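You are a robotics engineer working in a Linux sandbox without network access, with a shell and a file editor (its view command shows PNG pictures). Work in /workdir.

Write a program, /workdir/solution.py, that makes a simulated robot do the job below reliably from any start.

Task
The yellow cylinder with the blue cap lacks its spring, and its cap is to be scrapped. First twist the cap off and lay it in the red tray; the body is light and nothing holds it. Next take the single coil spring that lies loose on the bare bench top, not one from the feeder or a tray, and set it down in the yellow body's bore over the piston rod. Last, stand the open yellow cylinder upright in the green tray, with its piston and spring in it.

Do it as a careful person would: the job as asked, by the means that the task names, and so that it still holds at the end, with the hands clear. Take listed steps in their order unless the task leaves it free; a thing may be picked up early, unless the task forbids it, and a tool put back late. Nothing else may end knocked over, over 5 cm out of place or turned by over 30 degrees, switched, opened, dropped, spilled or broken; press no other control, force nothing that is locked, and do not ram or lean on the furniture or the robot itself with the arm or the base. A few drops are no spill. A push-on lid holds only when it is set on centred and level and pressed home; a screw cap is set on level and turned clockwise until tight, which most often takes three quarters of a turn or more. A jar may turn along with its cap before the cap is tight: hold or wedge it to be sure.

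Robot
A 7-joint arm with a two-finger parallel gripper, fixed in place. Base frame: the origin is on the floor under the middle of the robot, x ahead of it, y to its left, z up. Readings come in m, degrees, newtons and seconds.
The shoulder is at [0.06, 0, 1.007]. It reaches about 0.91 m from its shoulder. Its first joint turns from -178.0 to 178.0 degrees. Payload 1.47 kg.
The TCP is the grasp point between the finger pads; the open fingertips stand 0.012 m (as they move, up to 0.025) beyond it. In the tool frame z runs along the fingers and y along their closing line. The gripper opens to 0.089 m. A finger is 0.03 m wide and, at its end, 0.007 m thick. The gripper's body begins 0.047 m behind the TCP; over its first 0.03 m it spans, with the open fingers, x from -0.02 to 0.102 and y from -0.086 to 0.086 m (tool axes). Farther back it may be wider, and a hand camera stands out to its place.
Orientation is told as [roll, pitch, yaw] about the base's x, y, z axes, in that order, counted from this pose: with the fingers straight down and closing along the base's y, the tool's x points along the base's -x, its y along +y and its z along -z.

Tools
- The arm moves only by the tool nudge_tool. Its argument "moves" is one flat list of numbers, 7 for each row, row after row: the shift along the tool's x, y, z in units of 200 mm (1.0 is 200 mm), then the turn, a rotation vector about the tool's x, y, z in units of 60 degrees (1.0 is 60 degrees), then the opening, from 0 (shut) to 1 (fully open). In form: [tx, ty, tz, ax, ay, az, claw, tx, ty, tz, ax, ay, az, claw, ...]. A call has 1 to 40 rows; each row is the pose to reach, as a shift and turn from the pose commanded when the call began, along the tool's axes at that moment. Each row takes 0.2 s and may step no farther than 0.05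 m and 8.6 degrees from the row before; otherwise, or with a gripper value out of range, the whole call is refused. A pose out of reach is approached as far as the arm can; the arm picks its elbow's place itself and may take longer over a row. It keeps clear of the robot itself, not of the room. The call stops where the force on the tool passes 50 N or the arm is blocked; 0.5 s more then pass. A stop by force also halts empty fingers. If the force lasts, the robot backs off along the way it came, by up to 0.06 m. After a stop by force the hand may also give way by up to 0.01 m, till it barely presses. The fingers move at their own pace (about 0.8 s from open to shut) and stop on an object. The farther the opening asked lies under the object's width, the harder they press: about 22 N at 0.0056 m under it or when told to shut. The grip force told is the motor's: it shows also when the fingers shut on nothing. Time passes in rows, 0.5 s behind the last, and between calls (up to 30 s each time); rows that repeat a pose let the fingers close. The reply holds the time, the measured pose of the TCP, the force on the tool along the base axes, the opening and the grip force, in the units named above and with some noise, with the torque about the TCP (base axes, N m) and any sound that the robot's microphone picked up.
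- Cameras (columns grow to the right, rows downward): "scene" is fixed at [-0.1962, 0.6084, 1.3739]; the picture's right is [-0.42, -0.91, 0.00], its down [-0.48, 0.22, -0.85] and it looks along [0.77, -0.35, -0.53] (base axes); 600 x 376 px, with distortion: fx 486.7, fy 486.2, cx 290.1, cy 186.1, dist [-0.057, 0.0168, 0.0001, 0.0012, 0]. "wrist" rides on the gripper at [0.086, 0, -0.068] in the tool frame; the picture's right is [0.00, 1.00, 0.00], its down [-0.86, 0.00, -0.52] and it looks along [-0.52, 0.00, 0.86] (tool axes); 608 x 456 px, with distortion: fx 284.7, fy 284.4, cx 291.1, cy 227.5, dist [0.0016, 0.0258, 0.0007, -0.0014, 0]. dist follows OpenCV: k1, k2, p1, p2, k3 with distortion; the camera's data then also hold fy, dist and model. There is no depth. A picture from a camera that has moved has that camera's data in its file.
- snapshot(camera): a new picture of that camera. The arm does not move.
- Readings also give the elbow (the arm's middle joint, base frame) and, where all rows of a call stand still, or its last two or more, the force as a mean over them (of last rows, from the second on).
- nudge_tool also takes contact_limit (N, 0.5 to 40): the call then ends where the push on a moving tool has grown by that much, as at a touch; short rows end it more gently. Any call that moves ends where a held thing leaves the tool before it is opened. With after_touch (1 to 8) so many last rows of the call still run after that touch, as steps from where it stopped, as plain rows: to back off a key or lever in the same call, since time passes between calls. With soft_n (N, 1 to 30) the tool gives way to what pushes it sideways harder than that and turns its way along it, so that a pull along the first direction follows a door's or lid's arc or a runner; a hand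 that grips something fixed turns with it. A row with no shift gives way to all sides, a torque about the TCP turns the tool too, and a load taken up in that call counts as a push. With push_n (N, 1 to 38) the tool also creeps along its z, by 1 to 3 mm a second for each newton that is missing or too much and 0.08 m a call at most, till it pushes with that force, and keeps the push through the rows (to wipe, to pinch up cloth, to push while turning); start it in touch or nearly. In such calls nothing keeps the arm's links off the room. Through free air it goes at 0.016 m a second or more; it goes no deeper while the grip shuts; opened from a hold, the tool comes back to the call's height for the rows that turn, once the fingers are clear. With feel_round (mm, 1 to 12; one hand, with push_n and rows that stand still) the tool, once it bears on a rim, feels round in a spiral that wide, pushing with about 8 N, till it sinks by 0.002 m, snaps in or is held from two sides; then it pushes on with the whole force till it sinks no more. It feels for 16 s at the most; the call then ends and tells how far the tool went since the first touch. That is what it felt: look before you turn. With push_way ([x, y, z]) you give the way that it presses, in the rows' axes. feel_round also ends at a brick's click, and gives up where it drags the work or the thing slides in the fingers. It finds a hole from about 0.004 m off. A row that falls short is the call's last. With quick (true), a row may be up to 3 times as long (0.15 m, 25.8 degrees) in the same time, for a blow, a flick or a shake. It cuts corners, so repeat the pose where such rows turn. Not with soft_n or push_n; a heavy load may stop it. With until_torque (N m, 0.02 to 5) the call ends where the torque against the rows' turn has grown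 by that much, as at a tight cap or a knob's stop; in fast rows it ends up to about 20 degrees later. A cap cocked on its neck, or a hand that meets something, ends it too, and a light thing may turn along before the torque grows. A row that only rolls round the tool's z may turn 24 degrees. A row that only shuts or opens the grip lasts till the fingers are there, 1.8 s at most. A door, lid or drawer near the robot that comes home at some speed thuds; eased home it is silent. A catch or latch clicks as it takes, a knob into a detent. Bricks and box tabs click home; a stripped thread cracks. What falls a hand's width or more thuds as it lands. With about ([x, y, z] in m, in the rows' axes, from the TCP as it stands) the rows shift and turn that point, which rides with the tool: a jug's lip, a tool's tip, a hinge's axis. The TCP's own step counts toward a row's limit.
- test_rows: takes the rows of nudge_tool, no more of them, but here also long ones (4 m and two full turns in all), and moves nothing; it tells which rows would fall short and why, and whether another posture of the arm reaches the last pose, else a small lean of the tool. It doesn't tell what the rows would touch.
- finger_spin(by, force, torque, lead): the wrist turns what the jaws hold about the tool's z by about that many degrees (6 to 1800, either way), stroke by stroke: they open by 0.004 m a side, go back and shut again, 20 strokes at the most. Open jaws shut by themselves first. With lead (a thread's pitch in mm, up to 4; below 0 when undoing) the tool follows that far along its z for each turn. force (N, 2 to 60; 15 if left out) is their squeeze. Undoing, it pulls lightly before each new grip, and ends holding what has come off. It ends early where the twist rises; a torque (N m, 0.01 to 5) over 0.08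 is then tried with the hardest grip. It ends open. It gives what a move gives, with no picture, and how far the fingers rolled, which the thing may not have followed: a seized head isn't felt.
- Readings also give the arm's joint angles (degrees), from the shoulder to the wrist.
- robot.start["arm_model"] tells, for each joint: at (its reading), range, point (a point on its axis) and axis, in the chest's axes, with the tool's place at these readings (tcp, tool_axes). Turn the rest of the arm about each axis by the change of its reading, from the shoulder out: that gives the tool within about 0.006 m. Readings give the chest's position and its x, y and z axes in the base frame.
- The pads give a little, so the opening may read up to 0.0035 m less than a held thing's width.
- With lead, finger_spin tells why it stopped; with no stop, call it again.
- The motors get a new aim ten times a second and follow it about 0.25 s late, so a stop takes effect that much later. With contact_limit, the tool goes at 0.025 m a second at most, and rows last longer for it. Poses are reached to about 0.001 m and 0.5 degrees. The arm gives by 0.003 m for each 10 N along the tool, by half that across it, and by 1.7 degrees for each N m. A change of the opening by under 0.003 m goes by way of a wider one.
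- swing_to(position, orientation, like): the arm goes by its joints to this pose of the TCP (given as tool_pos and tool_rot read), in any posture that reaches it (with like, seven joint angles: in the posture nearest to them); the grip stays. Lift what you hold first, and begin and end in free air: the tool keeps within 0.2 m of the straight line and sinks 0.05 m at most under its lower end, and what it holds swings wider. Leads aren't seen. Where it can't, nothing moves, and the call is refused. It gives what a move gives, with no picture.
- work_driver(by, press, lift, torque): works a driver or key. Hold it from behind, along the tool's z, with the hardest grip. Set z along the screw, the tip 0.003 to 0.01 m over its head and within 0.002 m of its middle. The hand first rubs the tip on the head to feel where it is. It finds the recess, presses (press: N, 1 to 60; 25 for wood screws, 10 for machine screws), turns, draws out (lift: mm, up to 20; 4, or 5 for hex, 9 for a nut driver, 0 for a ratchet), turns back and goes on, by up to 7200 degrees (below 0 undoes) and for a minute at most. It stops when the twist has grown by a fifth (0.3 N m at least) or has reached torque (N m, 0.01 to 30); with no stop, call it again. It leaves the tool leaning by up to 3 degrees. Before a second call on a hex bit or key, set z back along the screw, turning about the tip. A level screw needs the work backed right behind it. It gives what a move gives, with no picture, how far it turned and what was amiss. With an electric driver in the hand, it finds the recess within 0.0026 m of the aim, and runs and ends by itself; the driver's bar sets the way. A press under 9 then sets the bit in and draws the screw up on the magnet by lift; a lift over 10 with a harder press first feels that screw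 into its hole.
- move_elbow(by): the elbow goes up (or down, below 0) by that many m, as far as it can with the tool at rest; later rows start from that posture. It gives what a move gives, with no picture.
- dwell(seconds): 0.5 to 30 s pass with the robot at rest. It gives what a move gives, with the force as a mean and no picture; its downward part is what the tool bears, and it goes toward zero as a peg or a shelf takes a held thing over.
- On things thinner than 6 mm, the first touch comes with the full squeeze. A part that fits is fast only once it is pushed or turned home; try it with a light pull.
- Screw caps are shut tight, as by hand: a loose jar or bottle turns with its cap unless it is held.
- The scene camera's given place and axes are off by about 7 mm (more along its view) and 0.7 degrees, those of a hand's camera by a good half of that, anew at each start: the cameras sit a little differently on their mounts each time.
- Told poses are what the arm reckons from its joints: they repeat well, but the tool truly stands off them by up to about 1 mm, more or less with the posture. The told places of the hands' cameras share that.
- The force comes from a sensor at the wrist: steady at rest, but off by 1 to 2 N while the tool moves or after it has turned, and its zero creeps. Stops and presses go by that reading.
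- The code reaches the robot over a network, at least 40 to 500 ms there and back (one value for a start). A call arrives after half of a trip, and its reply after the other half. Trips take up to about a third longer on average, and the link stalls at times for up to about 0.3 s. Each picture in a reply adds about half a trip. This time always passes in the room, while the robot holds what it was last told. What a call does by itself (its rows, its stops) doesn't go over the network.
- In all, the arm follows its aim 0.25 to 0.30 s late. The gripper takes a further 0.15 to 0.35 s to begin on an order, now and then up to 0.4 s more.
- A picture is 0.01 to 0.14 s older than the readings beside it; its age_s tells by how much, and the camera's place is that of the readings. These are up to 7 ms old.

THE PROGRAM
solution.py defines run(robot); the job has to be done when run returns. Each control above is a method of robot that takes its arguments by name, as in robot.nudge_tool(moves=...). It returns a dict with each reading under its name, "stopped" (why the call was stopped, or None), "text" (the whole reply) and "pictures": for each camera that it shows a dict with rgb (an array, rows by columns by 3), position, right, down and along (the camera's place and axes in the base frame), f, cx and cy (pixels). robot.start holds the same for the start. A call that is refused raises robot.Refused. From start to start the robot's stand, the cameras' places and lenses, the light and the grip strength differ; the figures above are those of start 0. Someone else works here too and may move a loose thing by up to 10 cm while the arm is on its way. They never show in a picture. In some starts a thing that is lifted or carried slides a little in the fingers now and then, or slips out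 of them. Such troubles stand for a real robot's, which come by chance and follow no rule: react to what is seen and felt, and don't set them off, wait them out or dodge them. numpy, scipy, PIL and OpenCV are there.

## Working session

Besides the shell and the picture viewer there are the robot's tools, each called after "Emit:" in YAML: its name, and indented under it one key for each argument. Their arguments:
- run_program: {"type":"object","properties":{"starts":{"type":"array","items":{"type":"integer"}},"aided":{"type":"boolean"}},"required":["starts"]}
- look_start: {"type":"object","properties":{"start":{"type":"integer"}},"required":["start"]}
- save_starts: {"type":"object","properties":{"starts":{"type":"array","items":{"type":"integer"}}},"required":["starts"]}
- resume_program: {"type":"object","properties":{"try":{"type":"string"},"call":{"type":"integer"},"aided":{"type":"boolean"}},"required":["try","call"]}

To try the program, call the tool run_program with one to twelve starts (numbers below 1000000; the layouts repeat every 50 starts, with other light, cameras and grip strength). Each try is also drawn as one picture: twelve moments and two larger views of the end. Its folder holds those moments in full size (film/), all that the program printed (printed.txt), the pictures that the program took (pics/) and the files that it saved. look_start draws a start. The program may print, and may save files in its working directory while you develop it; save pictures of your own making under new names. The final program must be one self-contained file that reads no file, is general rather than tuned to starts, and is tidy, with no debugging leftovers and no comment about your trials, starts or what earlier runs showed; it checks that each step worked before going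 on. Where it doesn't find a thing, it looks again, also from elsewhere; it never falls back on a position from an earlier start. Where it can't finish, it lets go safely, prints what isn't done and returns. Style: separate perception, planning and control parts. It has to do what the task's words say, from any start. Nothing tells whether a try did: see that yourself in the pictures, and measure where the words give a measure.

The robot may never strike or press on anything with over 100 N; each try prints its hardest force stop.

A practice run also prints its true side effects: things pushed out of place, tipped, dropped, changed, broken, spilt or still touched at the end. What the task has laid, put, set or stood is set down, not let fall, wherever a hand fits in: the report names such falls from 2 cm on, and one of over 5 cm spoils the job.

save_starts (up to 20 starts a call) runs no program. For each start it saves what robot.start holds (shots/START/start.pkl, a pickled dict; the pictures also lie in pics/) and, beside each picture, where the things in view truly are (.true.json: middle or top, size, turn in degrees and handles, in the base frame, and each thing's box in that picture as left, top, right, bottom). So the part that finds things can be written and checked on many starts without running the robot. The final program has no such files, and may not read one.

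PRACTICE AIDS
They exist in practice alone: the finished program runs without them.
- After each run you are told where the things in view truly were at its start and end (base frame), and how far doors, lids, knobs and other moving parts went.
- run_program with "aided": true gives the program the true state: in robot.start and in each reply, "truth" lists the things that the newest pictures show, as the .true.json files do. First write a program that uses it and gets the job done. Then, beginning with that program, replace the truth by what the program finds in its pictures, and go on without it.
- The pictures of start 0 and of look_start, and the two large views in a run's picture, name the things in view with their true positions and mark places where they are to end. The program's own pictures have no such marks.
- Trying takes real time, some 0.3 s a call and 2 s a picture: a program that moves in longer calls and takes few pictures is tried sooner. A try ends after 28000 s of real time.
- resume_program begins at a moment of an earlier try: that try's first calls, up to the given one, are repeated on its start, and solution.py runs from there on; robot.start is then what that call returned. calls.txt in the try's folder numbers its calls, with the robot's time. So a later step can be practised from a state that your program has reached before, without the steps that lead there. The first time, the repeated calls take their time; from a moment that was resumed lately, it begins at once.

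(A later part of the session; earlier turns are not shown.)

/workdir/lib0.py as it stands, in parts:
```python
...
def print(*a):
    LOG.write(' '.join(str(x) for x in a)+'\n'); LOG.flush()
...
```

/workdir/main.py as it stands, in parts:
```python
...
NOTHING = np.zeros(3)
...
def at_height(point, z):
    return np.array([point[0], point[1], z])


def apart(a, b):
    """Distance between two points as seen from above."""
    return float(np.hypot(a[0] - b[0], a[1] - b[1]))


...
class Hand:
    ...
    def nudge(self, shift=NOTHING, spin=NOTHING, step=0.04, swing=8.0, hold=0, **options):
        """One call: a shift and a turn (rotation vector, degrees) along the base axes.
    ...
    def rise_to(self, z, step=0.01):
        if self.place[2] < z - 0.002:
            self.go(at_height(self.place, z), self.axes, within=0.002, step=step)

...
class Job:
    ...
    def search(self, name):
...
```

Emit:
run_program:
  starts: [10,45]
  aided: true

```text
start 10: the program ran to its end; ended at 185 s after 138 calls; force stops 0; side effects: none; picture: runs/018_start10/film.png
truly, at the start (base frame, m): finished narrow-bore cylinder middle [0.452, 0.41, 0.802], turned -45.0 degrees; coil spring middle [0.481, 0.325, 0.798], turned -45.0 degrees; yellow finished cylinder bore top [0.452, 0.41, 0.793], turned -75.0 degrees; good tray top [0.594, 0.269, 0.793], turned -45.0 degrees; parts tray middle [0.346, 0.516, 0.802], turned -45.0 degrees; cylinder cap middle [0.452, 0.41, 0.814], turned -45.0 degrees
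truly, at the end (base frame, m): finished narrow-bore cylinder middle [0.595, 0.268, 0.806], turned -56.0 degrees; coil spring middle [0.595, 0.267, 0.809], turned -54.0 degrees; yellow finished cylinder bore top [0.595, 0.268, 0.797], turned -86.0 degrees; good tray top [0.594, 0.269, 0.793], turned -45.0 degrees; narrow piston middle [0.595, 0.268, 0.808], turned -86.0 degrees; parts tray middle [0.594, 0.269, 0.802], turned -45.0 degrees; cap feed button middle [0.767, 0.35, 0.84], slid to -0.0 (shut 0.0, open 0.004); spring feed button middle [0.804, 0.314, 0.84], slid to -0.0 (shut 0.0, open 0.004); test button middle [0.841, 0.277, 0.84], slid to -0.0 (shut 0.0, open 0.004); belt switch middle [0.812, 0.395, 0.849], turned to 0.0 degrees (shut -50.0, open 50.0); air valve middle [0.857, 0.35, 0.849], turned to 90.0 degrees (shut 0.0, open 90.0); reset button middle [0.877, 0.24, 0.84], slid to -0.0 (shut 0.0, open 0.004); main switch middle [0.902, 0.304, 0.849], turned to 90.0 degrees (shut 0.0, open 90.0); emergency stop middle [0.955, 0.244, 0.862], slid to 0.0 (shut 0.0, open 0.008); tester guard lid middle [0.985, 0.392, 0.849], turned to -0.0 degrees (shut 0.0, open 100.0); wide-bore cylinder body middle [0.989, 0.138, 0.806], turned -45.0 degrees
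truly, parts that move: cap feed button slides from 0 (shut) to 4 (open) mm: -0 at the start, -0 to -0 on the way, -0 at the end; belt switch turns from -50 (shut) to 50 (open) degrees: 0 at the start, 0 to 0 on the way, 0 at the end; spring feed button slides from 0 (shut) to 4 (open) mm: -0 at the start, -0 to -0 on the way, -0 at the end; air valve turns from 0 (shut) to 90 (open) degrees: 90 at the start, 90 to 90 on the way, 90 at the end; test button slides from 0 (shut) to 4 (open) mm: -0 at the start, -0 to -0 on the way, -0 at the end; spring shuttle slides from 0 (shut) to 69 (open) mm: 0 at the start, 0 to 0 on the way, 0 at the end; reset button slides from 0 (shut) to 4 (open) mm: -0 at the start, -0 to -0 on the way, -0 at the end; main switch turns from 0 (shut) to 90 (open) degrees: 90 at the start, 90 to 90 on the way, 90 at the end
Done: the cap lies in the red tray, and the cylinder with its spring stands in the green tray.

start 45: the program ran to its end; ended at 170 s after 135 calls; force stops 0; side effects: none; picture: runs/018_start45/film.png
truly, at the start (base frame, m): finished narrow-bore cylinder middle [0.488, 0.446, 0.802], turned -45.0 degrees; coil spring middle [0.516, 0.361, 0.798], turned -45.0 degrees; yellow finished cylinder bore top [0.488, 0.446, 0.793], turned -75.0 degrees; good tray top [0.629, 0.304, 0.793], turned -45.0 degrees; parts tray middle [0.629, 0.304, 0.802], turned -45.0 degrees
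truly, at the end (base frame, m): finished narrow-bore cylinder middle [0.63, 0.305, 0.806], turned -55.0 degrees; coil spring middle [0.629, 0.305, 0.809], turned -52.0 degrees; yellow finished cylinder bore top [0.63, 0.305, 0.797], turned -85.0 degrees; good tray top [0.629, 0.304, 0.793], turned -45.0 degrees; narrow piston middle [0.63, 0.305, 0.808], turned -85.0 degrees; parts tray middle [0.629, 0.304, 0.802], turned -45.0 degrees; cap feed button middle [0.802, 0.386, 0.84], slid to -0.0 (shut 0.0, open 0.004); spring feed button middle [0.839, 0.349, 0.84], slid to -0.0 (shut 0.0, open 0.004); test button middle [0.876, 0.312, 0.84], slid to -0.0 (shut 0.0, open 0.004); belt switch middle [0.847, 0.43, 0.849], turned to 0.0 degrees (shut -50.0, open 50.0); air valve middle [0.892, 0.385, 0.849], turned to 90.0 degrees (shut 0.0, open 90.0); reset button middle [0.913, 0.275, 0.84], slid to -0.0 (shut 0.0, open 0.004); main switch middle [0.937, 0.34, 0.849], turned to 90.0 degrees (shut 0.0, open 90.0); emergency stop middle [0.991, 0.28, 0.862], slid to 0.0 (shut 0.0, open 0.008); cylinder cap middle [0.382, 0.553, 0.799], turned 98.0 degrees; parts tray middle [0.382, 0.552, 0.802], turned -45.0 degrees
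truly, parts that move: cap feed button slides from 0 (shut) to 4 (open) mm: -0 at the start, -0 to -0 on the way, -0 at the end; belt switch turns from -50 (shut) to 50 (open) degrees: 0 at the start, 0 to 0 on the way, 0 at the end; spring feed button slides from 0 (shut) to 4 (open) mm: -0 at the start, -0 to -0 on the way, -0 at the end; air valve turns from 0 (shut) to 90 (open) degrees: 90 at the start, 90 to 90 on the way, 90 at the end; test button slides from 0 (shut) to 4 (open) mm: -0 at the start, -0 to -0 on the way, -0 at the end; spring shuttle slides from 0 (shut) to 69 (open) mm: 0 at the start, 0 to 0 on the way, 0 at the end; reset button slides from 0 (shut) to 4 (open) mm: -0 at the start, -0 to -0 on the way, -0 at the end; main switch turns from 0 (shut) to 90 (open) degrees: 90 at the start, 90 to 90 on the way, 90 at the end
Done: the cap lies in the red tray, and the cylinder with its spring stands in the green tray.
```

```bash
cd /workdir && cut -c1-170 runs/018_start10/log.txt | sed -E 's/ F \[[^]]*\]//; s/nudge //' | head -230
```

```text
1 snap wrist  cylinder[0.452, 0.41, 0.802]t0 cap[0.452, 0.41, 0.814]t0 spring[0.481, 0.325, 0.798]t0
   > find_capped_cylinder  Thing([0.4679 0.4091 0.8027],(1.0, 1.0))
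2 t 2.7 [0.4683, 0.4084, 1.0398] [0.0, 0.1, 0.1] w 0.0888 g 0.0 J [51, -8, -137]   
3 snap wrist  cylinder[0.452, 0.41, 0.802]t0 cap[0.452, 0.41, 0.814]t0 spring[0.481, 0.325, 0.798]t0
4 t 5.2 [0.4681, 0.4085, 1.0399] [0.0, 0.0, 0.1] w 0.0175 g 0.0 J [51, -8, -137]   
5 t 6.5 [0.4802, 0.422, 0.9616] [-0.1, 0.0, 21.3] w 0.0175 g 0.1 J [50, -7, -158]   
6 snap wrist  cylinder[0.452, 0.41, 0.802]t0 cap[0.452, 0.41, 0.814]t0 spring[0.481, 0.325, 0.798]t0
   > spot cap Thing([0.4513 0.4104 0.8211],(1.0, 1.0))
   > fit_mount  ([-0.     -0.      0.     -0.0001 -0.     -0.    ],[0.4513 0.4104 0.8212],0.1613227757679845)
7 t 9.8 [0.3928, 0.4051, 0.9636] [0.1, -0.1, -53.8] w 0.0175 g 0.0 J [61, -11, -77]   
8 snap wrist  cylinder[0.452, 0.41, 0.802]t0 cap[0.452, 0.41, 0.814]t0 spring[0.481, 0.325, 0.798]t0
   > spot cap Thing([0.4544 0.4094 0.8184],(1.0, 1.0))
   > fit_mount  ([-0.0015 -0.0001 -0.0001 -0.001  -0.0004  0.    ],[0.4521 0.409  0.8206],0.28336723920849727)
9 t 12.7 [0.4607, 0.3309, 0.9621] [-0.3, 0.2, -123.6] w 0.0175 g 0.0 J [61, -24, -20]   
10 snap wrist  cylinder[0.452, 0.41, 0.802]t0 cap[0.452, 0.41, 0.814]t0 spring[0.481, 0.325, 0.798]t0
   > spot cap Thing([0.4527 0.4119 0.8222],(1.0, 1.0))
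   > fit_mount  ([-0.0011  0.001   0.0006 -0.0016  0.0039 -0.0069],[0.4524 0.41   0.8232],0.4077452566234897)
11 t 14.4 [0.4416, 0.3935, 0.8911] [0.0, -0.3, -123.7] w 0.0175 g 0.2 J [63, -19, -16]   
12 snap wrist  cylinder[0.452, 0.41, 0.802]t0 cap[0.452, 0.41, 0.814]t0 spring[0.481, 0.325, 0.798]t0
   > spot cap Thing([0.4519 0.4098 0.8222],(1.0, 1.0))
   > fit_mount  ([-0.0004  0.0009  0.0005 -0.0018  0.0015 -0.0086],[0.4524 0.4101 0.8231],0.4211297415158359)
13 t 17.6 [0.5139, 0.3847, 0.8896] [0.2, 0.0, -48.8] w 0.0175 g 0.2 J [47, -8, -94]   
14 snap wrist  cylinder[0.452, 0.41, 0.802]t0 cap[0.452, 0.41, 0.814]t0 spring[0.481, 0.325, 0.798]t0
   > spot cap Thing([0.4528 0.4093 0.8226],(1.0, 1.0))
   > fit_mount  ([ 0.0001 -0.      0.0001 -0.0062 -0.0007 -0.0076],[0.4526 0.4101 0.8229],0.48061962509201)
15 t 20.5 [0.4715, 0.4173, 0.8892] [0.0, 0.0, 21.5] w 0.0175 g 0.0 J [42, 4, -155]   
16 snap wrist  cylinder[0.452, 0.41, 0.802]t0 cap[0.452, 0.41, 0.814]t0 spring[0.481, 0.325, 0.798]t0
   > spot cap Thing([0.4531 0.4102 0.822 ],(1.0, 1.0))
   > fit_mount  ([ 0.0001 -0.0001  0.0001 -0.0064 -0.0007 -0.0077],[0.4526 0.4101 0.8229],0.4722684494145698)
   > survey  None
17 t 22.2 [0.453, 0.4098, 0.9509] [0.1, 0.2, 0.9] w 0.0175 g 0.2 J [45, 2, -134]   
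18 snap wrist  cylinder[0.452, 0.41, 0.802]t0 cap[0.452, 0.41, 0.814]t0 spring[0.481, 0.325, 0.798]t0
   > spot red tray None
19 t 23.9 [0.4518, 0.4102, 1.0168] [-0.2, -0.1, 1.5] w 0.0175 g 0.0 J [44, 2, -135]   
20 snap wrist  cylinder[0.452, 0.41, 0.802]t0 cap[0.452, 0.41, 0.814]t0 spring[0.481, 0.325, 0.798]t0
   > spot red tray Thing([0.3432 0.5185 0.7939],[0.343 0.518 0.79  0.109 0.125])
21 t 26.8 [0.3438, 0.5186, 0.9509] [-0.1, 0.1, 16.1] w 0.0175 g 0.1 J [56, 6, -133]   
22 snap wrist  cylinder[0.452, 0.41, 0.802]t0 cap[0.452, 0.41, 0.814]t0 spring[0.481, 0.325, 0.798]t0
   > spot red tray Thing([0.347  0.5165 0.7939],[0.347 0.517 0.789 0.107 0.119])
   > cap_is_scrapped  False
23 t 28.7 [0.4527, 0.4105, 0.9503] [0.2, 0.0, 1.3] w 0.0175 g 0.0 J [45, 1, -135]   
24 snap wrist  cylinder[0.452, 0.41, 0.802]t0 cap[0.452, 0.41, 0.814]t0 spring[0.481, 0.325, 0.798]t0
   > spot cap Thing([0.4533 0.4096 0.8229],(1.0, 1.0))
25 t 32.6 [0.4546, 0.4097, 0.8952] [0.0, 0.0, -103.9] w 0.0175 g 0.1 J [57, -13, -34]   
26 snap wrist  cylinder[0.452, 0.41, 0.802]t0 cap[0.452, 0.41, 0.814]t0 spring[0.481, 0.325, 0.798]t0
   > spot cap Thing([0.4527 0.4099 0.8229],(1.0, 1.0))
27 t 34.6 [0.4522, 0.4104, 0.8655] [0.0, 0.0, -103.8] w 0.0175 g 0.1 J [57, -12, -34]   
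28 snap wrist  cylinder[0.452, 0.41, 0.802]t0 cap[0.452, 0.41, 0.814]t0 spring[0.481, 0.325, 0.798]t0
29 t 38.4 [0.4516, 0.4108, 0.8443] [0.0, 0.0, -103.8] w 0.0175 g 0.1 J [57, -12, -34] {'contact_limit': 3.0} stopped in row 13: the force on the 
   > fit_mount  ([ 0.0001 -0.002   0.0032 -0.0064 -0.0006 -0.0077],[0.4526 0.4101 0.8193],0.47219175903654065)
   > touch_cap  None
30 t 40.2 [0.4541, 0.4128, 0.8439] [0.2, 0.5, -103.7] w 0.0184 g 1.3 J [56, -12, -34] {'push_n': 25}  
31 t 45.3 [0.456, 0.4153, 0.8445] [0.0, -0.4, 26.2] w 0.018 g 0.7 J [33, 15, -154] {'push_n': 25}  
32 t 47.1 [0.4523, 0.4109, 0.851] [-0.3, 0.8, 26.3] w 0.0175 g 0.1 J [33, 16, -154]   
33 t 48.8 [0.4562, 0.4153, 0.8689] [0.2, -0.2, 26.3] w 0.0175 g 0.0 J [32, 16, -154]   
34 t 50.7 [0.4562, 0.4153, 0.8689] [0.2, -0.2, 26.3] w 0.0516 g 0.0 J [32, 16, -154]   
35 t 51.8 [0.4562, 0.4152, 0.8721] [0.2, -0.2, 26.3] w 0.0516 g 0.1 J [32, 16, -154]   
36 t 53.4 [0.4521, 0.41, 0.9479] [0.1, 0.0, 1.3] w 0.0516 g 0.0 J [34, 14, -132]   
37 snap wrist  cylinder[0.452, 0.411, 0.802]t0 cap[0.451, 0.41, 0.815]t0 spring[0.481, 0.325, 0.798]t0
   > spot cap Thing([0.4522 0.4101 0.8193],(1.0, 1.0))
   > freest_tool  R[0. 0. 1.]
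38 t 55.1 [0.4527, 0.4099, 0.8719] [0.1, -0.2, 0.9] w 0.0516 g 0.1 J [34, 14, -130]   
39 snap wrist  cylinder[0.452, 0.411, 0.802]t0 cap[0.451, 0.41, 0.815]t0 spring[0.481, 0.325, 0.798]t0
   > spot cap Thing([0.4517 0.4102 0.8193],(1.0, 1.0))
40 t 56.3 [0.4519, 0.4108, 0.8714] [-0.1, 0.3, 1.4] w 0.0516 g 0.1 J [34, 14, -131]   
41 t 58.5 [0.4514, 0.4103, 0.8395] [-0.2, 0.3, 1.4] w 0.0516 g 0.0 J [34, 14, -130] {'contact_limit': 3.0}  
42 t 59.4 [0.4528, 0.4097, 0.8387] [0.1, -0.2, 1.4] w 0.0516 g 0.1 J [34, 13, -130]   
43 t 60.4 [0.4509, 0.4105, 0.8386] [0.1, -0.2, 1.4] w 0.0516 g 0.0 J [34, 14, -130]   
44 t 61.3 [0.4519, 0.4107, 0.8386] [-0.1, 0.3, 1.5] w 0.0516 g 0.1 J [34, 14, -130]   
45 snap wrist  cylinder[0.452, 0.411, 0.802]t0 cap[0.451, 0.41, 0.815]t0 spring[0.481, 0.325, 0.798]t0
46 t 64.4 [0.4522, 0.4103, 0.8383] [-0.1, 0.3, 1.3] w 0.0396 g 20.6 J [34, 14, -130]   
47 t 65.3 [0.452, 0.4102, 0.8382] [-0.1, 0.3, 1.2] w 0.0396 g 20.6 J [34, 14, -130]   
48 t 67.1 [0.4514, 0.4099, 0.8486] [-0.1, 0.3, 1.2] w 0.0396 g 20.9 J [34, 14, -130]   
49 snap wrist  cylinder[0.452, 0.409, 0.802]t0 cap[0.451, 0.41, 0.826]t0 spring[0.481, 0.325, 0.798]t0
   > body_sag  -0.0034999999999999858
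   > body_stands_at  True
50 t 68.6 [0.4513, 0.4098, 0.8598] [-0.1, 0.3, 1.2] w 0.0396 g 21.1 J [34, 14, -130]   
51 t 70.5 [0.4247, 0.4388, 0.852] [-0.2, -0.2, 5.1] w 0.0396 g 21.1 J [39, 13, -130]   
52 snap wrist  cylinder[0.452, 0.409, 0.802]t0 cap[0.425, 0.438, 0.829]t1 spring[0.481, 0.325, 0.798]t0
   > spot red tray Thing([0.3631 0.5088 0.7903],[0.363 0.509 0.79  0.12  0.085])
53 t 71.8 [0.4247, 0.4383, 0.8594] [-0.2, -0.2, 5.1] w 0.0396 g 21.2 J [39, 13, -130]   
54 t 73.3 [0.3626, 0.5087, 0.8585] [-0.1, -0.1, 14.6] w 0.0396 g 20.8 J [45, 17, -129]   
55 snap wrist  cylinder[0.452, 0.409, 0.802]t0 cap[0.362, 0.509, 0.836]t0 spring[0.481, 0.325, 0.798]t0
   > spot red tray Thing([0.3468 0.517  0.7903],[0.347 0.517 0.79  0.107 0.119])
56 t 74.7 [0.3468, 0.5165, 0.8595] [0.1, 0.0, 15.8] w 0.0396 g 21.1 J [46, 18, -128]   
57 snap wrist  cylinder[0.452, 0.409, 0.802]t0 cap[0.347, 0.516, 0.837]t0 spring[0.481, 0.325, 0.798]t0
   > spot red tray Thing([0.3477 0.5174 0.7903],[0.348 0.517 0.79  0.106 0.119])
58 t 78.8 [0.3468, 0.5172, 0.8218] [0.1, 0.0, 15.8] w 0.0396 g 20.8 J [46, 17, -127] {'contact_limit': 2.0} stopped in row 15: the force on the to
59 t 80.5 [0.3468, 0.5171, 0.8218] [0.1, 0.0, 15.8] w 0.0508 g 0.0 J [46, 17, -127]   
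   > scrap_cap  None
60 t 82.5 [0.3465, 0.5169, 0.8726] [0.1, 0.0, 15.8] w 0.0508 g 0.1 J [45, 19, -128]   
61 t 83.6 [0.3476, 0.5167, 0.946] [0.1, 0.1, 15.8] w 0.0508 g 0.0 J [45, 20, -129]   
62 snap wrist  cylinder[0.452, 0.409, 0.802]t0 cap[0.346, 0.517, 0.799]t0 spring[0.481, 0.325, 0.798]t0
   > spot red tray Thing([0.3473 0.5168 0.7903],[0.347 0.517 0.79  0.108 0.12 ])
   > cap_is_scrapped  True
63 t 85.5 [0.4522, 0.4106, 0.9482] [0.1, 0.0, 1.4] w 0.0508 g 0.0 J [33, 16, -131]   
64 snap wrist  cylinder[0.452, 0.409, 0.802]t0 cap[0.346, 0.517, 0.799]t0 spring[0.481, 0.325, 0.798]t0
   > spot body Thing([0.4525 0.4091 0.7903],0.24500000476837158)
65 t 88.0 [0.4865, 0.4102, 0.8723] [0.1, -0.1, 1.4] w 0.0508 g 0.0 J [34, 12, -133]   
66 snap wrist  cylinder[0.452, 0.409, 0.802]t0 cap[0.346, 0.517, 0.799]t0 spring[0.481, 0.325, 0.798]t0
   > spot body Thing([0.4521 0.4089 0.7903],0.335999995470047)
   > spring_is_seated  False
   > spring_is_fitted  False
67 t 90.5 [0.4541, 0.4088, 0.9468] [0.0, 0.2, 0.9] w 0.0508 g 0.1 J [34, 14, -132]   
68 snap wrist  cylinder[0.452, 0.409, 0.802]t0 cap[0.346, 0.517, 0.799]t0 spring[0.481, 0.325, 0.798]t0
   > spot body Thing([0.4521 0.4088 0.7903],0.2590000033378601)
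   > freest_tool  R[0. 0. 1.]
69 t 92.8 [0.4539, 0.4089, 0.9469] [0.1, 0.1, 0.9] w 0.0288 g 0.0 J [34, 14, -132]   
70 snap wrist  cylinder[0.452, 0.409, 0.802]t0 cap[0.346, 0.517, 0.799]t0 spring[0.481, 0.325, 0.798]t0
   > fit_spring  Thing([0.4811 0.3253 0.7988],0.355)
   > spot spring Thing([0.4811 0.3253 0.7988],0.355)
71 t 94.5 [0.481, 0.3258, 0.9481] [0.0, -0.1, -6.9] w 0.0288 g 0.0 J [28, 11, -133]   
72 snap wrist  cylinder[0.452, 0.409, 0.802]t0 cap[0.346, 0.517, 0.799]t0 spring[0.481, 0.325, 0.798]t0
   > fit_spring  Thing([0.4806 0.3256 0.7988],0.385)
   > spot spring Thing([0.4806 0.3256 0.7988],0.385)
   > freest_tool  R[ 0.  0. -7.]
73 t 97.0 [0.4804, 0.3253, 0.8733] [-0.3, 0.1, -7.4] w 0.0288 g 0.0 J [28, 11, -132]   
74 snap wrist  cylinder[0.452, 0.409, 0.802]t0 cap[0.346, 0.517, 0.799]t0 spring[0.481, 0.325, 0.798]t0
   > fit_spring  Thing([0.4809 0.3252 0.7988],0.494)
   > spot spring Thing([0.4809 0.3252 0.7988],0.494)
75 t 100.2 [0.4804, 0.3253, 0.8277] [-0.3, 0.2, -7.4] w 0.0288 g 0.1 J [28, 11, -131] {'contact_limit': 3.0}  
76 t 101.3 [0.4809, 0.3246, 0.826] [0.0, -0.3, -7.5] w 0.0288 g 0.1 J [28, 11, -131]   
77 t 102.5 [0.4809, 0.3257, 0.827] [-0.3, 0.1, -6.9] w 0.0288 g 0.1 J [28, 11, -131]   
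78 snap wrist  cylinder[0.452, 0.409, 0.802]t0 cap[0.346, 0.517, 0.799]t0 spring[0.481, 0.325, 0.798]t0
   > fit_spring  Thing([0.4813 0.3253 0.7988],0.532)
79 t 105.1 [0.4808, 0.3256, 0.8271] [0.1, 0.4, -6.9] w 0.0173 g 17.9 J [27, 11, -132]   
80 t 106.0 [0.4808, 0.3256, 0.8271] [0.1, 0.4, -6.9] w 0.0173 g 17.7 J [27, 11, -132]   
81 t 107.5 [0.481, 0.3259, 0.8354] [0.1, 0.4, -6.9] w 0.0173 g 18.1 J [27, 11, -132]   
82 snap wrist  cylinder[0.452, 0.409, 0.802]t0 cap[0.346, 0.517, 0.799]t0 spring[0.481, 0.326, 0.807]t1
   > fit_spring  Thing([0.4814 0.3257 0.8071],0.701)
   > spring_foot  [-0.0006 -0.0002  0.0368]
83 t 110.4 [0.4805, 0.3255, 0.8666] [0.1, 0.4, -6.9] w 0.0173 g 17.9 J [27, 12, -132]   
84 t 111.9 [0.4923, 0.4097, 0.8668] [-0.2, -0.2, 1.0] w 0.0173 g 18.3 J [34, 12, -133]   
85 snap wrist  cylinder[0.452, 0.409, 0.802]t0 cap[0.346, 0.517, 0.799]t0 spring[0.493, 0.409, 0.838]t1
   > fit_spring  Thing([0.4929 0.4093 0.8385],0.772)
   > spring_foot  [-0.0004 -0.0003  0.0368]
   > spot body Thing([0.4523 0.409  0.7903],0.3490000069141388)
86 t 113.7 [0.4554, 0.4095, 0.8623] [0.1, 10.1, 1.2] w 0.0173 g 18.1 J [31, 15, -136]   
87 t 114.7 [0.4578, 0.4093, 0.8576] [-0.2, 10.0, 1.1] w 0.0173 g 17.8 J [31, 15, -136]   
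88 t 115.6 [0.4554, 0.4095, 0.858] [-0.2, 10.0, 1.1] w 0.0173 g 18.0 J [31, 15, -136]   
89 t 116.5 [0.4564, 0.4089, 0.8576] [0.5, 9.8, 1.2] w 0.0173 g 18.4 J [31, 16, -136]   
90 t 117.5 [0.456, 0.4098, 0.8572] [-0.2, 10.1, 1.6] w 0.0173 g 17.8 J [31, 15, -136]   
91 t 118.5 [0.4566, 0.4091, 0.8576] [-0.2, 10.0, 1.1] w 0.0173 g 17.8 J [31, 15, -136]   
92 t 119.5 [0.4564, 0.4095, 0.8577] [0.3, 10.3, 1.2] w 0.0173 g 17.5 J [31, 16, -136]   
93 snap wrist  cylinder[0.452, 0.409, 0.802]t0 cap[0.346, 0.517, 0.799]t0 spring[0.452, 0.409, 0.829]t10
94 t 123.0 [0.4562, 0.4093, 0.8484] [0.2, 10.3, 1.2] w 0.0173 g 18.8 J [31, 16, -136] {'contact_limit': 2.0} stopped in row 13: the force on the 
95 t 124.7 [0.4587, 0.4092, 0.8483] [0.2, 10.3, 1.2] w 0.0173 g 17.7 J [31, 15, -136]   
96 t 127.7 [0.461, 0.4096, 0.8452] [0.2, 10.2, 1.2] w 0.0173 g 18.0 J [31, 15, -136] {'contact_limit': 3.0}  
97 t 129.2 [0.4538, 0.4097, 0.8455] [0.3, 0.1, 1.2] w 0.0173 g 18.0 J [34, 14, -130]   
98 t 131.8 [0.4541, 0.41, 0.8403] [0.3, 0.2, 1.2] w 0.0173 g 18.0 J [34, 14, -130] {'contact_limit': 2.0} stopped in row 9: the force on the tool
   > ease_spring_in  True
99 t 133.5 [0.4541, 0.41, 0.8403] [0.3, 0.2, 1.2] w 0.0283 g 0.0 J [34, 14, -130]   
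100 t 135.5 [0.454, 0.4097, 0.8602] [0.4, 0.2, 1.2] w 0.0283 g 0.0 J [34, 14, -130]   
   > fit_spring  None
101 t 136.8 [0.454, 0.4097, 0.8724] [0.4, 0.2, 1.2] w 0.0283 g 0.1 J [33, 14, -131]   
102 t 138.0 [0.4516, 0.4088, 0.9464] [-0.1, 0.0, 1.2] w 0.0283 g 0.0 J [33, 16, -131]   
103 snap wrist  cylinder[0.454, 0.41, 0.802]t0 cap[0.346, 0.517, 0.799]t0 spring[0.454, 0.41, 0.805]t0
   > spot body Thing([0.4544 0.4098 0.7903],0.2160000056028366)
104 t 139.8 [0.49, 0.4102, 0.8729] [-0.1, 0.0, 1.2] w 0.0283 g 0.0 J [32, 14, -132]   
105 snap wrist  cylinder[0.454, 0.41, 0.802]t0 cap[0.346, 0.517, 0.799]t0 spring[0.454, 0.41, 0.805]t0
   > spot body Thing([0.4543 0.4099 0.7903],0.3199999928474426)
   > spring_is_seated  True
   > spring_is_fitted  True
106 t 141.5 [0.4519, 0.4103, 0.9469] [0.0, -0.2, 1.1] w 0.0283 g 0.1 J [32, 17, -130]   
107 snap wrist  cylinder[0.454, 0.41, 0.802]t0 cap[0.346, 0.517, 0.799]t0 spring[0.454, 0.41, 0.805]t0
   > spot green tray Thing([0.596  0.2679 0.7903],[0.596 0.268 0.789 0.109 0.116])
108 t 143.9 [0.5963, 0.2677, 0.9475] [0.2, 0.2, -18.3] w 0.0283 g 0.1 J [22, 6, -134]   
109 snap wrist  cylinder[0.454, 0.41, 0.802]t0 cap[0.346, 0.517, 0.799]t0 spring[0.454, 0.41, 0.805]t0
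   > spot green tray Thing([0.5945 0.2685 0.7903],[0.594 0.269 0.79  0.109 0.118])
   > body_is_delivered  False
110 t 146.1 [0.5964, 0.268, 0.948] [0.2, 0.1, -18.3] w 0.0516 g 0.0 J [22, 6, -134]   
111 t 148.0 [0.4555, 0.4101, 0.9468] [-0.2, -0.1, 0.9] w 0.0516 g 0.1 J [33, 15, -131]   
112 snap wrist  cylinder[0.454, 0.41, 0.802]t0 cap[0.346, 0.517, 0.799]t0 spring[0.454, 0.41, 0.805]t0
   > spot body Thing([0.4543 0.41   0.7903],0.21899999678134918)
   > freest_tool  R[0. 0. 1.]
113 t 149.7 [0.4536, 0.4108, 0.872] [-0.2, 0.0, 0.8] w 0.0516 g 0.0 J [33, 15, -129]   
114 snap wrist  cylinder[0.454, 0.41, 0.802]t0 cap[0.346, 0.517, 0.799]t0 spring[0.454, 0.41, 0.805]t0
   > spot body Thing([0.4542 0.4101 0.7903],0.2409999966621399)
115 t 153.0 [0.4536, 0.4104, 0.8195] [-0.2, 0.0, 0.9] w 0.0516 g 0.0 J [33, 15, -128] {'contact_limit': 3.0}  
116 t 153.9 [0.4536, 0.41, 0.8187] [0.3, 0.2, 1.4] w 0.0516 g 0.1 J [33, 15, -129]   
117 snap wrist  cylinder[0.454, 0.41, 0.802]t0 cap[0.346, 0.517, 0.799]t0 spring[0.454, 0.41, 0.805]t0
   > body_sag  -0.001499999999999984
   > body_stands_at  True
118 t 156.0 [0.4537, 0.4099, 0.8188] [0.3, 0.2, 1.4] w 0.0396 g 19.9 J [33, 15, -129]   
119 t 157.0 [0.4537, 0.4099, 0.8188] [0.3, 0.2, 1.4] w 0.0396 g 19.9 J [33, 15, -129]   
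120 t 158.7 [0.4534, 0.4107, 0.8584] [0.3, 0.2, 1.4] w 0.0396 g 19.3 J [32, 16, -130]   
121 t 160.3 [0.5187, 0.3445, 0.8373] [0.1, -0.3, -7.9] w 0.0396 g 19.8 J [28, 10, -131]   
122 snap wrist  cylinder[0.519, 0.344, 0.821]t0 cap[0.346, 0.517, 0.799]t0 spring[0.519, 0.344, 0.824]t0
   > body_sag  -0.0009999999999999835
   > spot green tray None
123 t 162.0 [0.5187, 0.3447, 0.8585] [0.1, -0.2, -7.9] w 0.0396 g 20.0 J [28, 10, -131]   
124 t 163.9 [0.5948, 0.2678, 0.859] [-0.3, 0.1, -18.4] w 0.0396 g 19.6 J [21, 7, -132]   
125 snap wrist  cylinder[0.595, 0.268, 0.843]t1 cap[0.346, 0.517, 0.799]t0 spring[0.595, 0.267, 0.846]t1
   > body_sag  -0.0009999999999999835
   > spot green tray Thing([0.5945 0.268  0.7903],[0.595 0.268 0.788 0.109 0.117])
126 t 167.8 [0.5947, 0.2683, 0.823] [-0.3, 0.1, -18.4] w 0.0396 g 19.0 J [21, 7, -132] {'contact_limit': 2.0} stopped in row 15: the force on the 
127 t 169.6 [0.5946, 0.2683, 0.823] [-0.3, 0.1, -18.4] w 0.0508 g 0.1 J [21, 7, -132]   
   > deliver_body  None
128 t 172.1 [0.5946, 0.2681, 0.8708] [-0.3, 0.1, -18.4] w 0.0508 g 0.0 J [20, 8, -132]   
129 t 173.4 [0.5946, 0.2675, 0.9479] [-0.1, -0.1, -18.4] w 0.0508 g 0.1 J [20, 9, -132]   
130 snap wrist  cylinder[0.595, 0.268, 0.806]t0 cap[0.346, 0.517, 0.799]t0 spring[0.595, 0.267, 0.809]t0
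   > spot green tray Thing([0.5942 0.2684 0.7903],[0.594 0.268 0.79  0.109 0.118])
   > body_is_delivered  True
131 t 176.3 [0.3477, 0.5176, 0.9479] [0.1, -0.2, 16.0] w 0.0508 g 0.1 J [42, 24, -128]   
132 snap wrist  cylinder[0.595, 0.268, 0.806]t0 cap[0.346, 0.517, 0.799]t0 spring[0.595, 0.267, 0.809]t0
   > spot red tray Thing([0.3468 0.5166 0.7903],[0.347 0.517 0.79  0.108 0.119])
   > cap_is_scrapped  True
133 t 180.1 [0.5927, 0.2683, 0.9472] [0.1, 0.2, -18.4] w 0.0508 g 0.0 J [19, 9, -132]   
134 snap wrist  cylinder[0.595, 0.268, 0.806]t0 cap[0.346, 0.517, 0.799]t0 spring[0.595, 0.267, 0.809]t0
   > spot body Thing([0.5953 0.2677 0.7933],0.2290000021457672)
135 t 181.9 [0.6292, 0.2564, 0.872] [0.0, 0.3, -18.4] w 0.0508 g 0.0 J [18, 9, -134]   
136 snap wrist  cylinder[0.595, 0.268, 0.806]t0 cap[0.346, 0.517, 0.799]t0 spring[0.595, 0.267, 0.809]t0
   > spot body Thing([0.5958 0.2676 0.7933],0.3059999942779541)
   > spring_is_seated  True
   > spring_is_fitted  True
137 t 184.4 [0.5937, 0.2679, 0.9462] [-0.1, -0.3, -18.5] w 0.0508 g 0.1 J [19, 10, -132]   
138 snap wrist  cylinder[0.595, 0.268, 0.806]t0 cap[0.346, 0.517, 0.799]t0 spring[0.595, 0.267, 0.809]t0
   > spot green tray Thing([0.5947 0.2684 0.7903],[0.595 0.268 0.79  0.109 0.118])
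   > body_is_delivered  True
cpu 5.347590663
```

View /workdir/runs/018_start45/film.png

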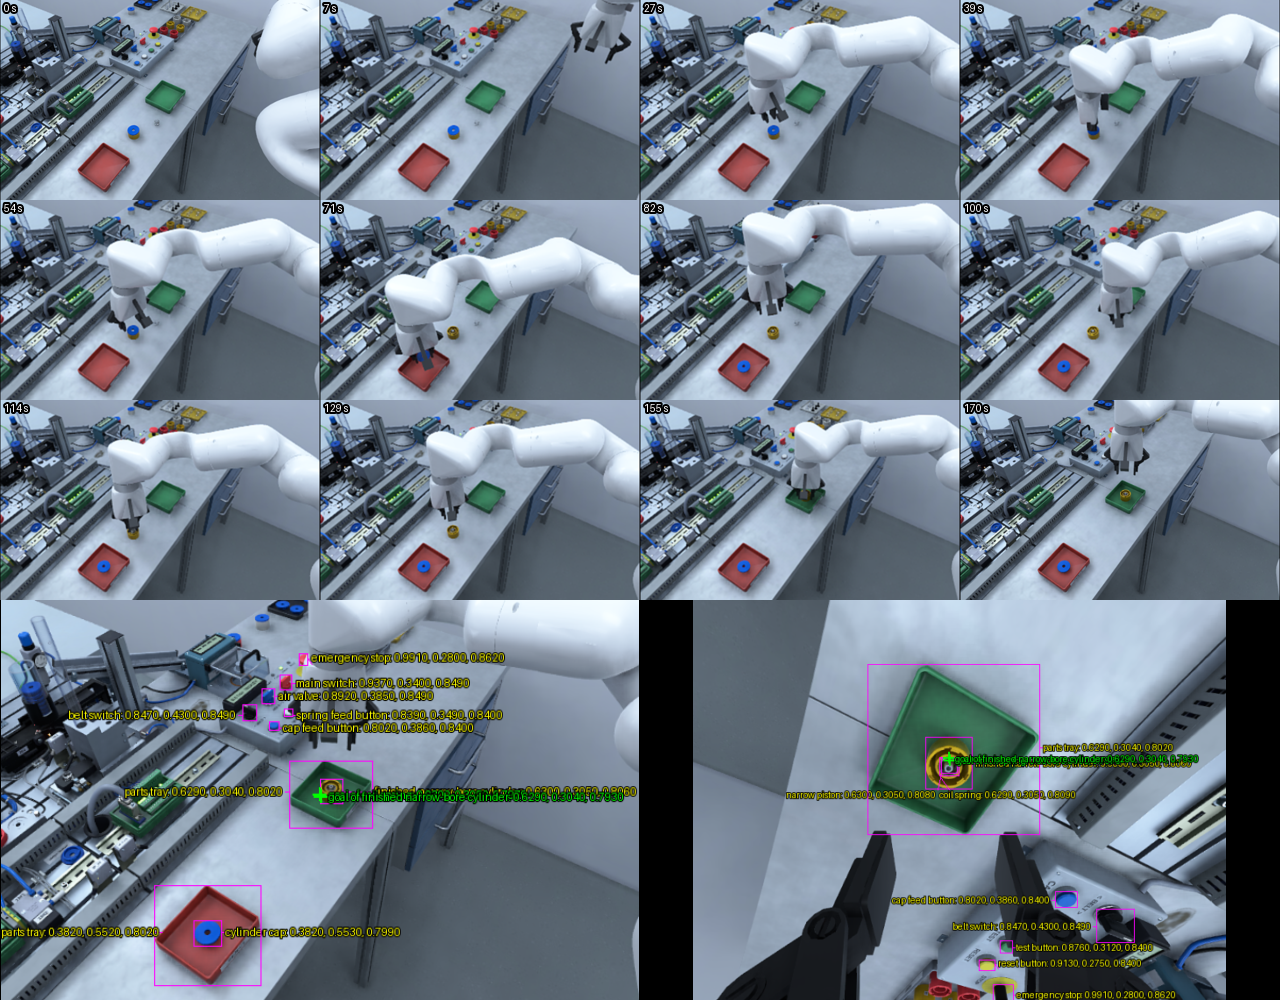

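```bash
cd /workdir && cat > ed.py <<'E'
class Ed:
    def __init__(s,f='main.py'): s.f=f; s.s=open(f).read()
    def rep(s,a,b):
        assert s.s.count(a)==1,(s.s.count(a),a); s.s=s.s.replace(a,b)
    def between(s,a,b,new):
        i=s.s.index(a); j=s.s.index(b,i); s.s=s.s[:i]+new+s.s[j:]
    def save(s):
        open(s.f,'w').write(s.s); open('solution.py','w').write(open('main.py').read()+open('dev.py').read())
E
python3 - <<'E'
from ed import Ed
e=Ed()
e.rep('''            way = goal - hand.place
            hand.rise_to(goal[2])
            if apart(goal, hand.place) > 0.14:
''','''            hand.rise_to(goal[2])
            way = at_height(goal - hand.place, 0)
            if np.linalg.norm(way) > 0.14:
''')
e.rep('''            if np.linalg.norm(shift) < within and np.linalg.norm(spin) < 1.0:
                return True
            if self.nudge(shift, spin, step, swing):
''','''            if np.linalg.norm(spin) < 1.0:
                if np.linalg.norm(shift) < within:
                    return True
                if np.linalg.norm(shift) < 0.003:    # the joints stick, so that full corrections overshoot
                    shift, spin = 0.7 * shift, NOTHING
            if self.nudge(shift, spin, step, swing):
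''')
e.save()
E
cat > sm.py <<'E'
import sys,glob,re,os
pre=sys.argv[1] if len(sys.argv)>1 else sorted(glob.glob('runs/*'))[-1].split('/')[1][:3]
for d in sorted(glob.glob(f'runs/{pre}_*'),key=lambda d:int(d.split('start')[1])):
    L=open(d+'/log.txt').read().split('\n'); n=0; ev=[]
    for l in L:
        m=re.match(r'(\d+) ',l)
        if m: n=int(m[1])
        if '!!' in l or 'Traceback' in l: ev.append(f'{n}:'+l.strip()[3:90])
        if re.search(r'spot (cap|body|spring) None',l): ev.append(f'{n}:'+l.strip()[2:])
        if 'ease_spring_in  False' in l: ev.append(f'{n}:ease False')
        m=re.search(r'body_sag  (0\.00[3-9]|0\.0[1-9])',l)
        if m: ev.append(f'{n}:sag {m[1]}')
        m=re.search(r'freest_tool  R\[.* (-\d\d+)\.\]',l)
        if m and int(m[1])<-20: ev.append(f'{n}:yaw {m[1]}')
    P=open(d+'/printed.txt').read().strip().split('\n')
    print(d[5:],n,'|',P[-1][:40],'|',' ; '.join(ev)[:700])
E
cat > lv.sh <<'E'
# lv.sh run from to
awk -v a=$2 -v b=$3 '/^[0-9]+ /{n=$1} n>=a && n<=b' runs/$1/log.txt | sed -E 's/ F \[[^]]*\]//; s/nudge t [0-9.]+ //; s/ J \[[^]]*\]//; s/snap wrist //; s/cylinder/B/; s/, /,/g; s/stopped in row [0-9]+: the force.*/TOUCH/; s/([0-9]\.[0-9]{4})[0-9]+/\1/g' | cut -c1-140
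E
chmod +x lv.sh
```

```text
(no output)
```

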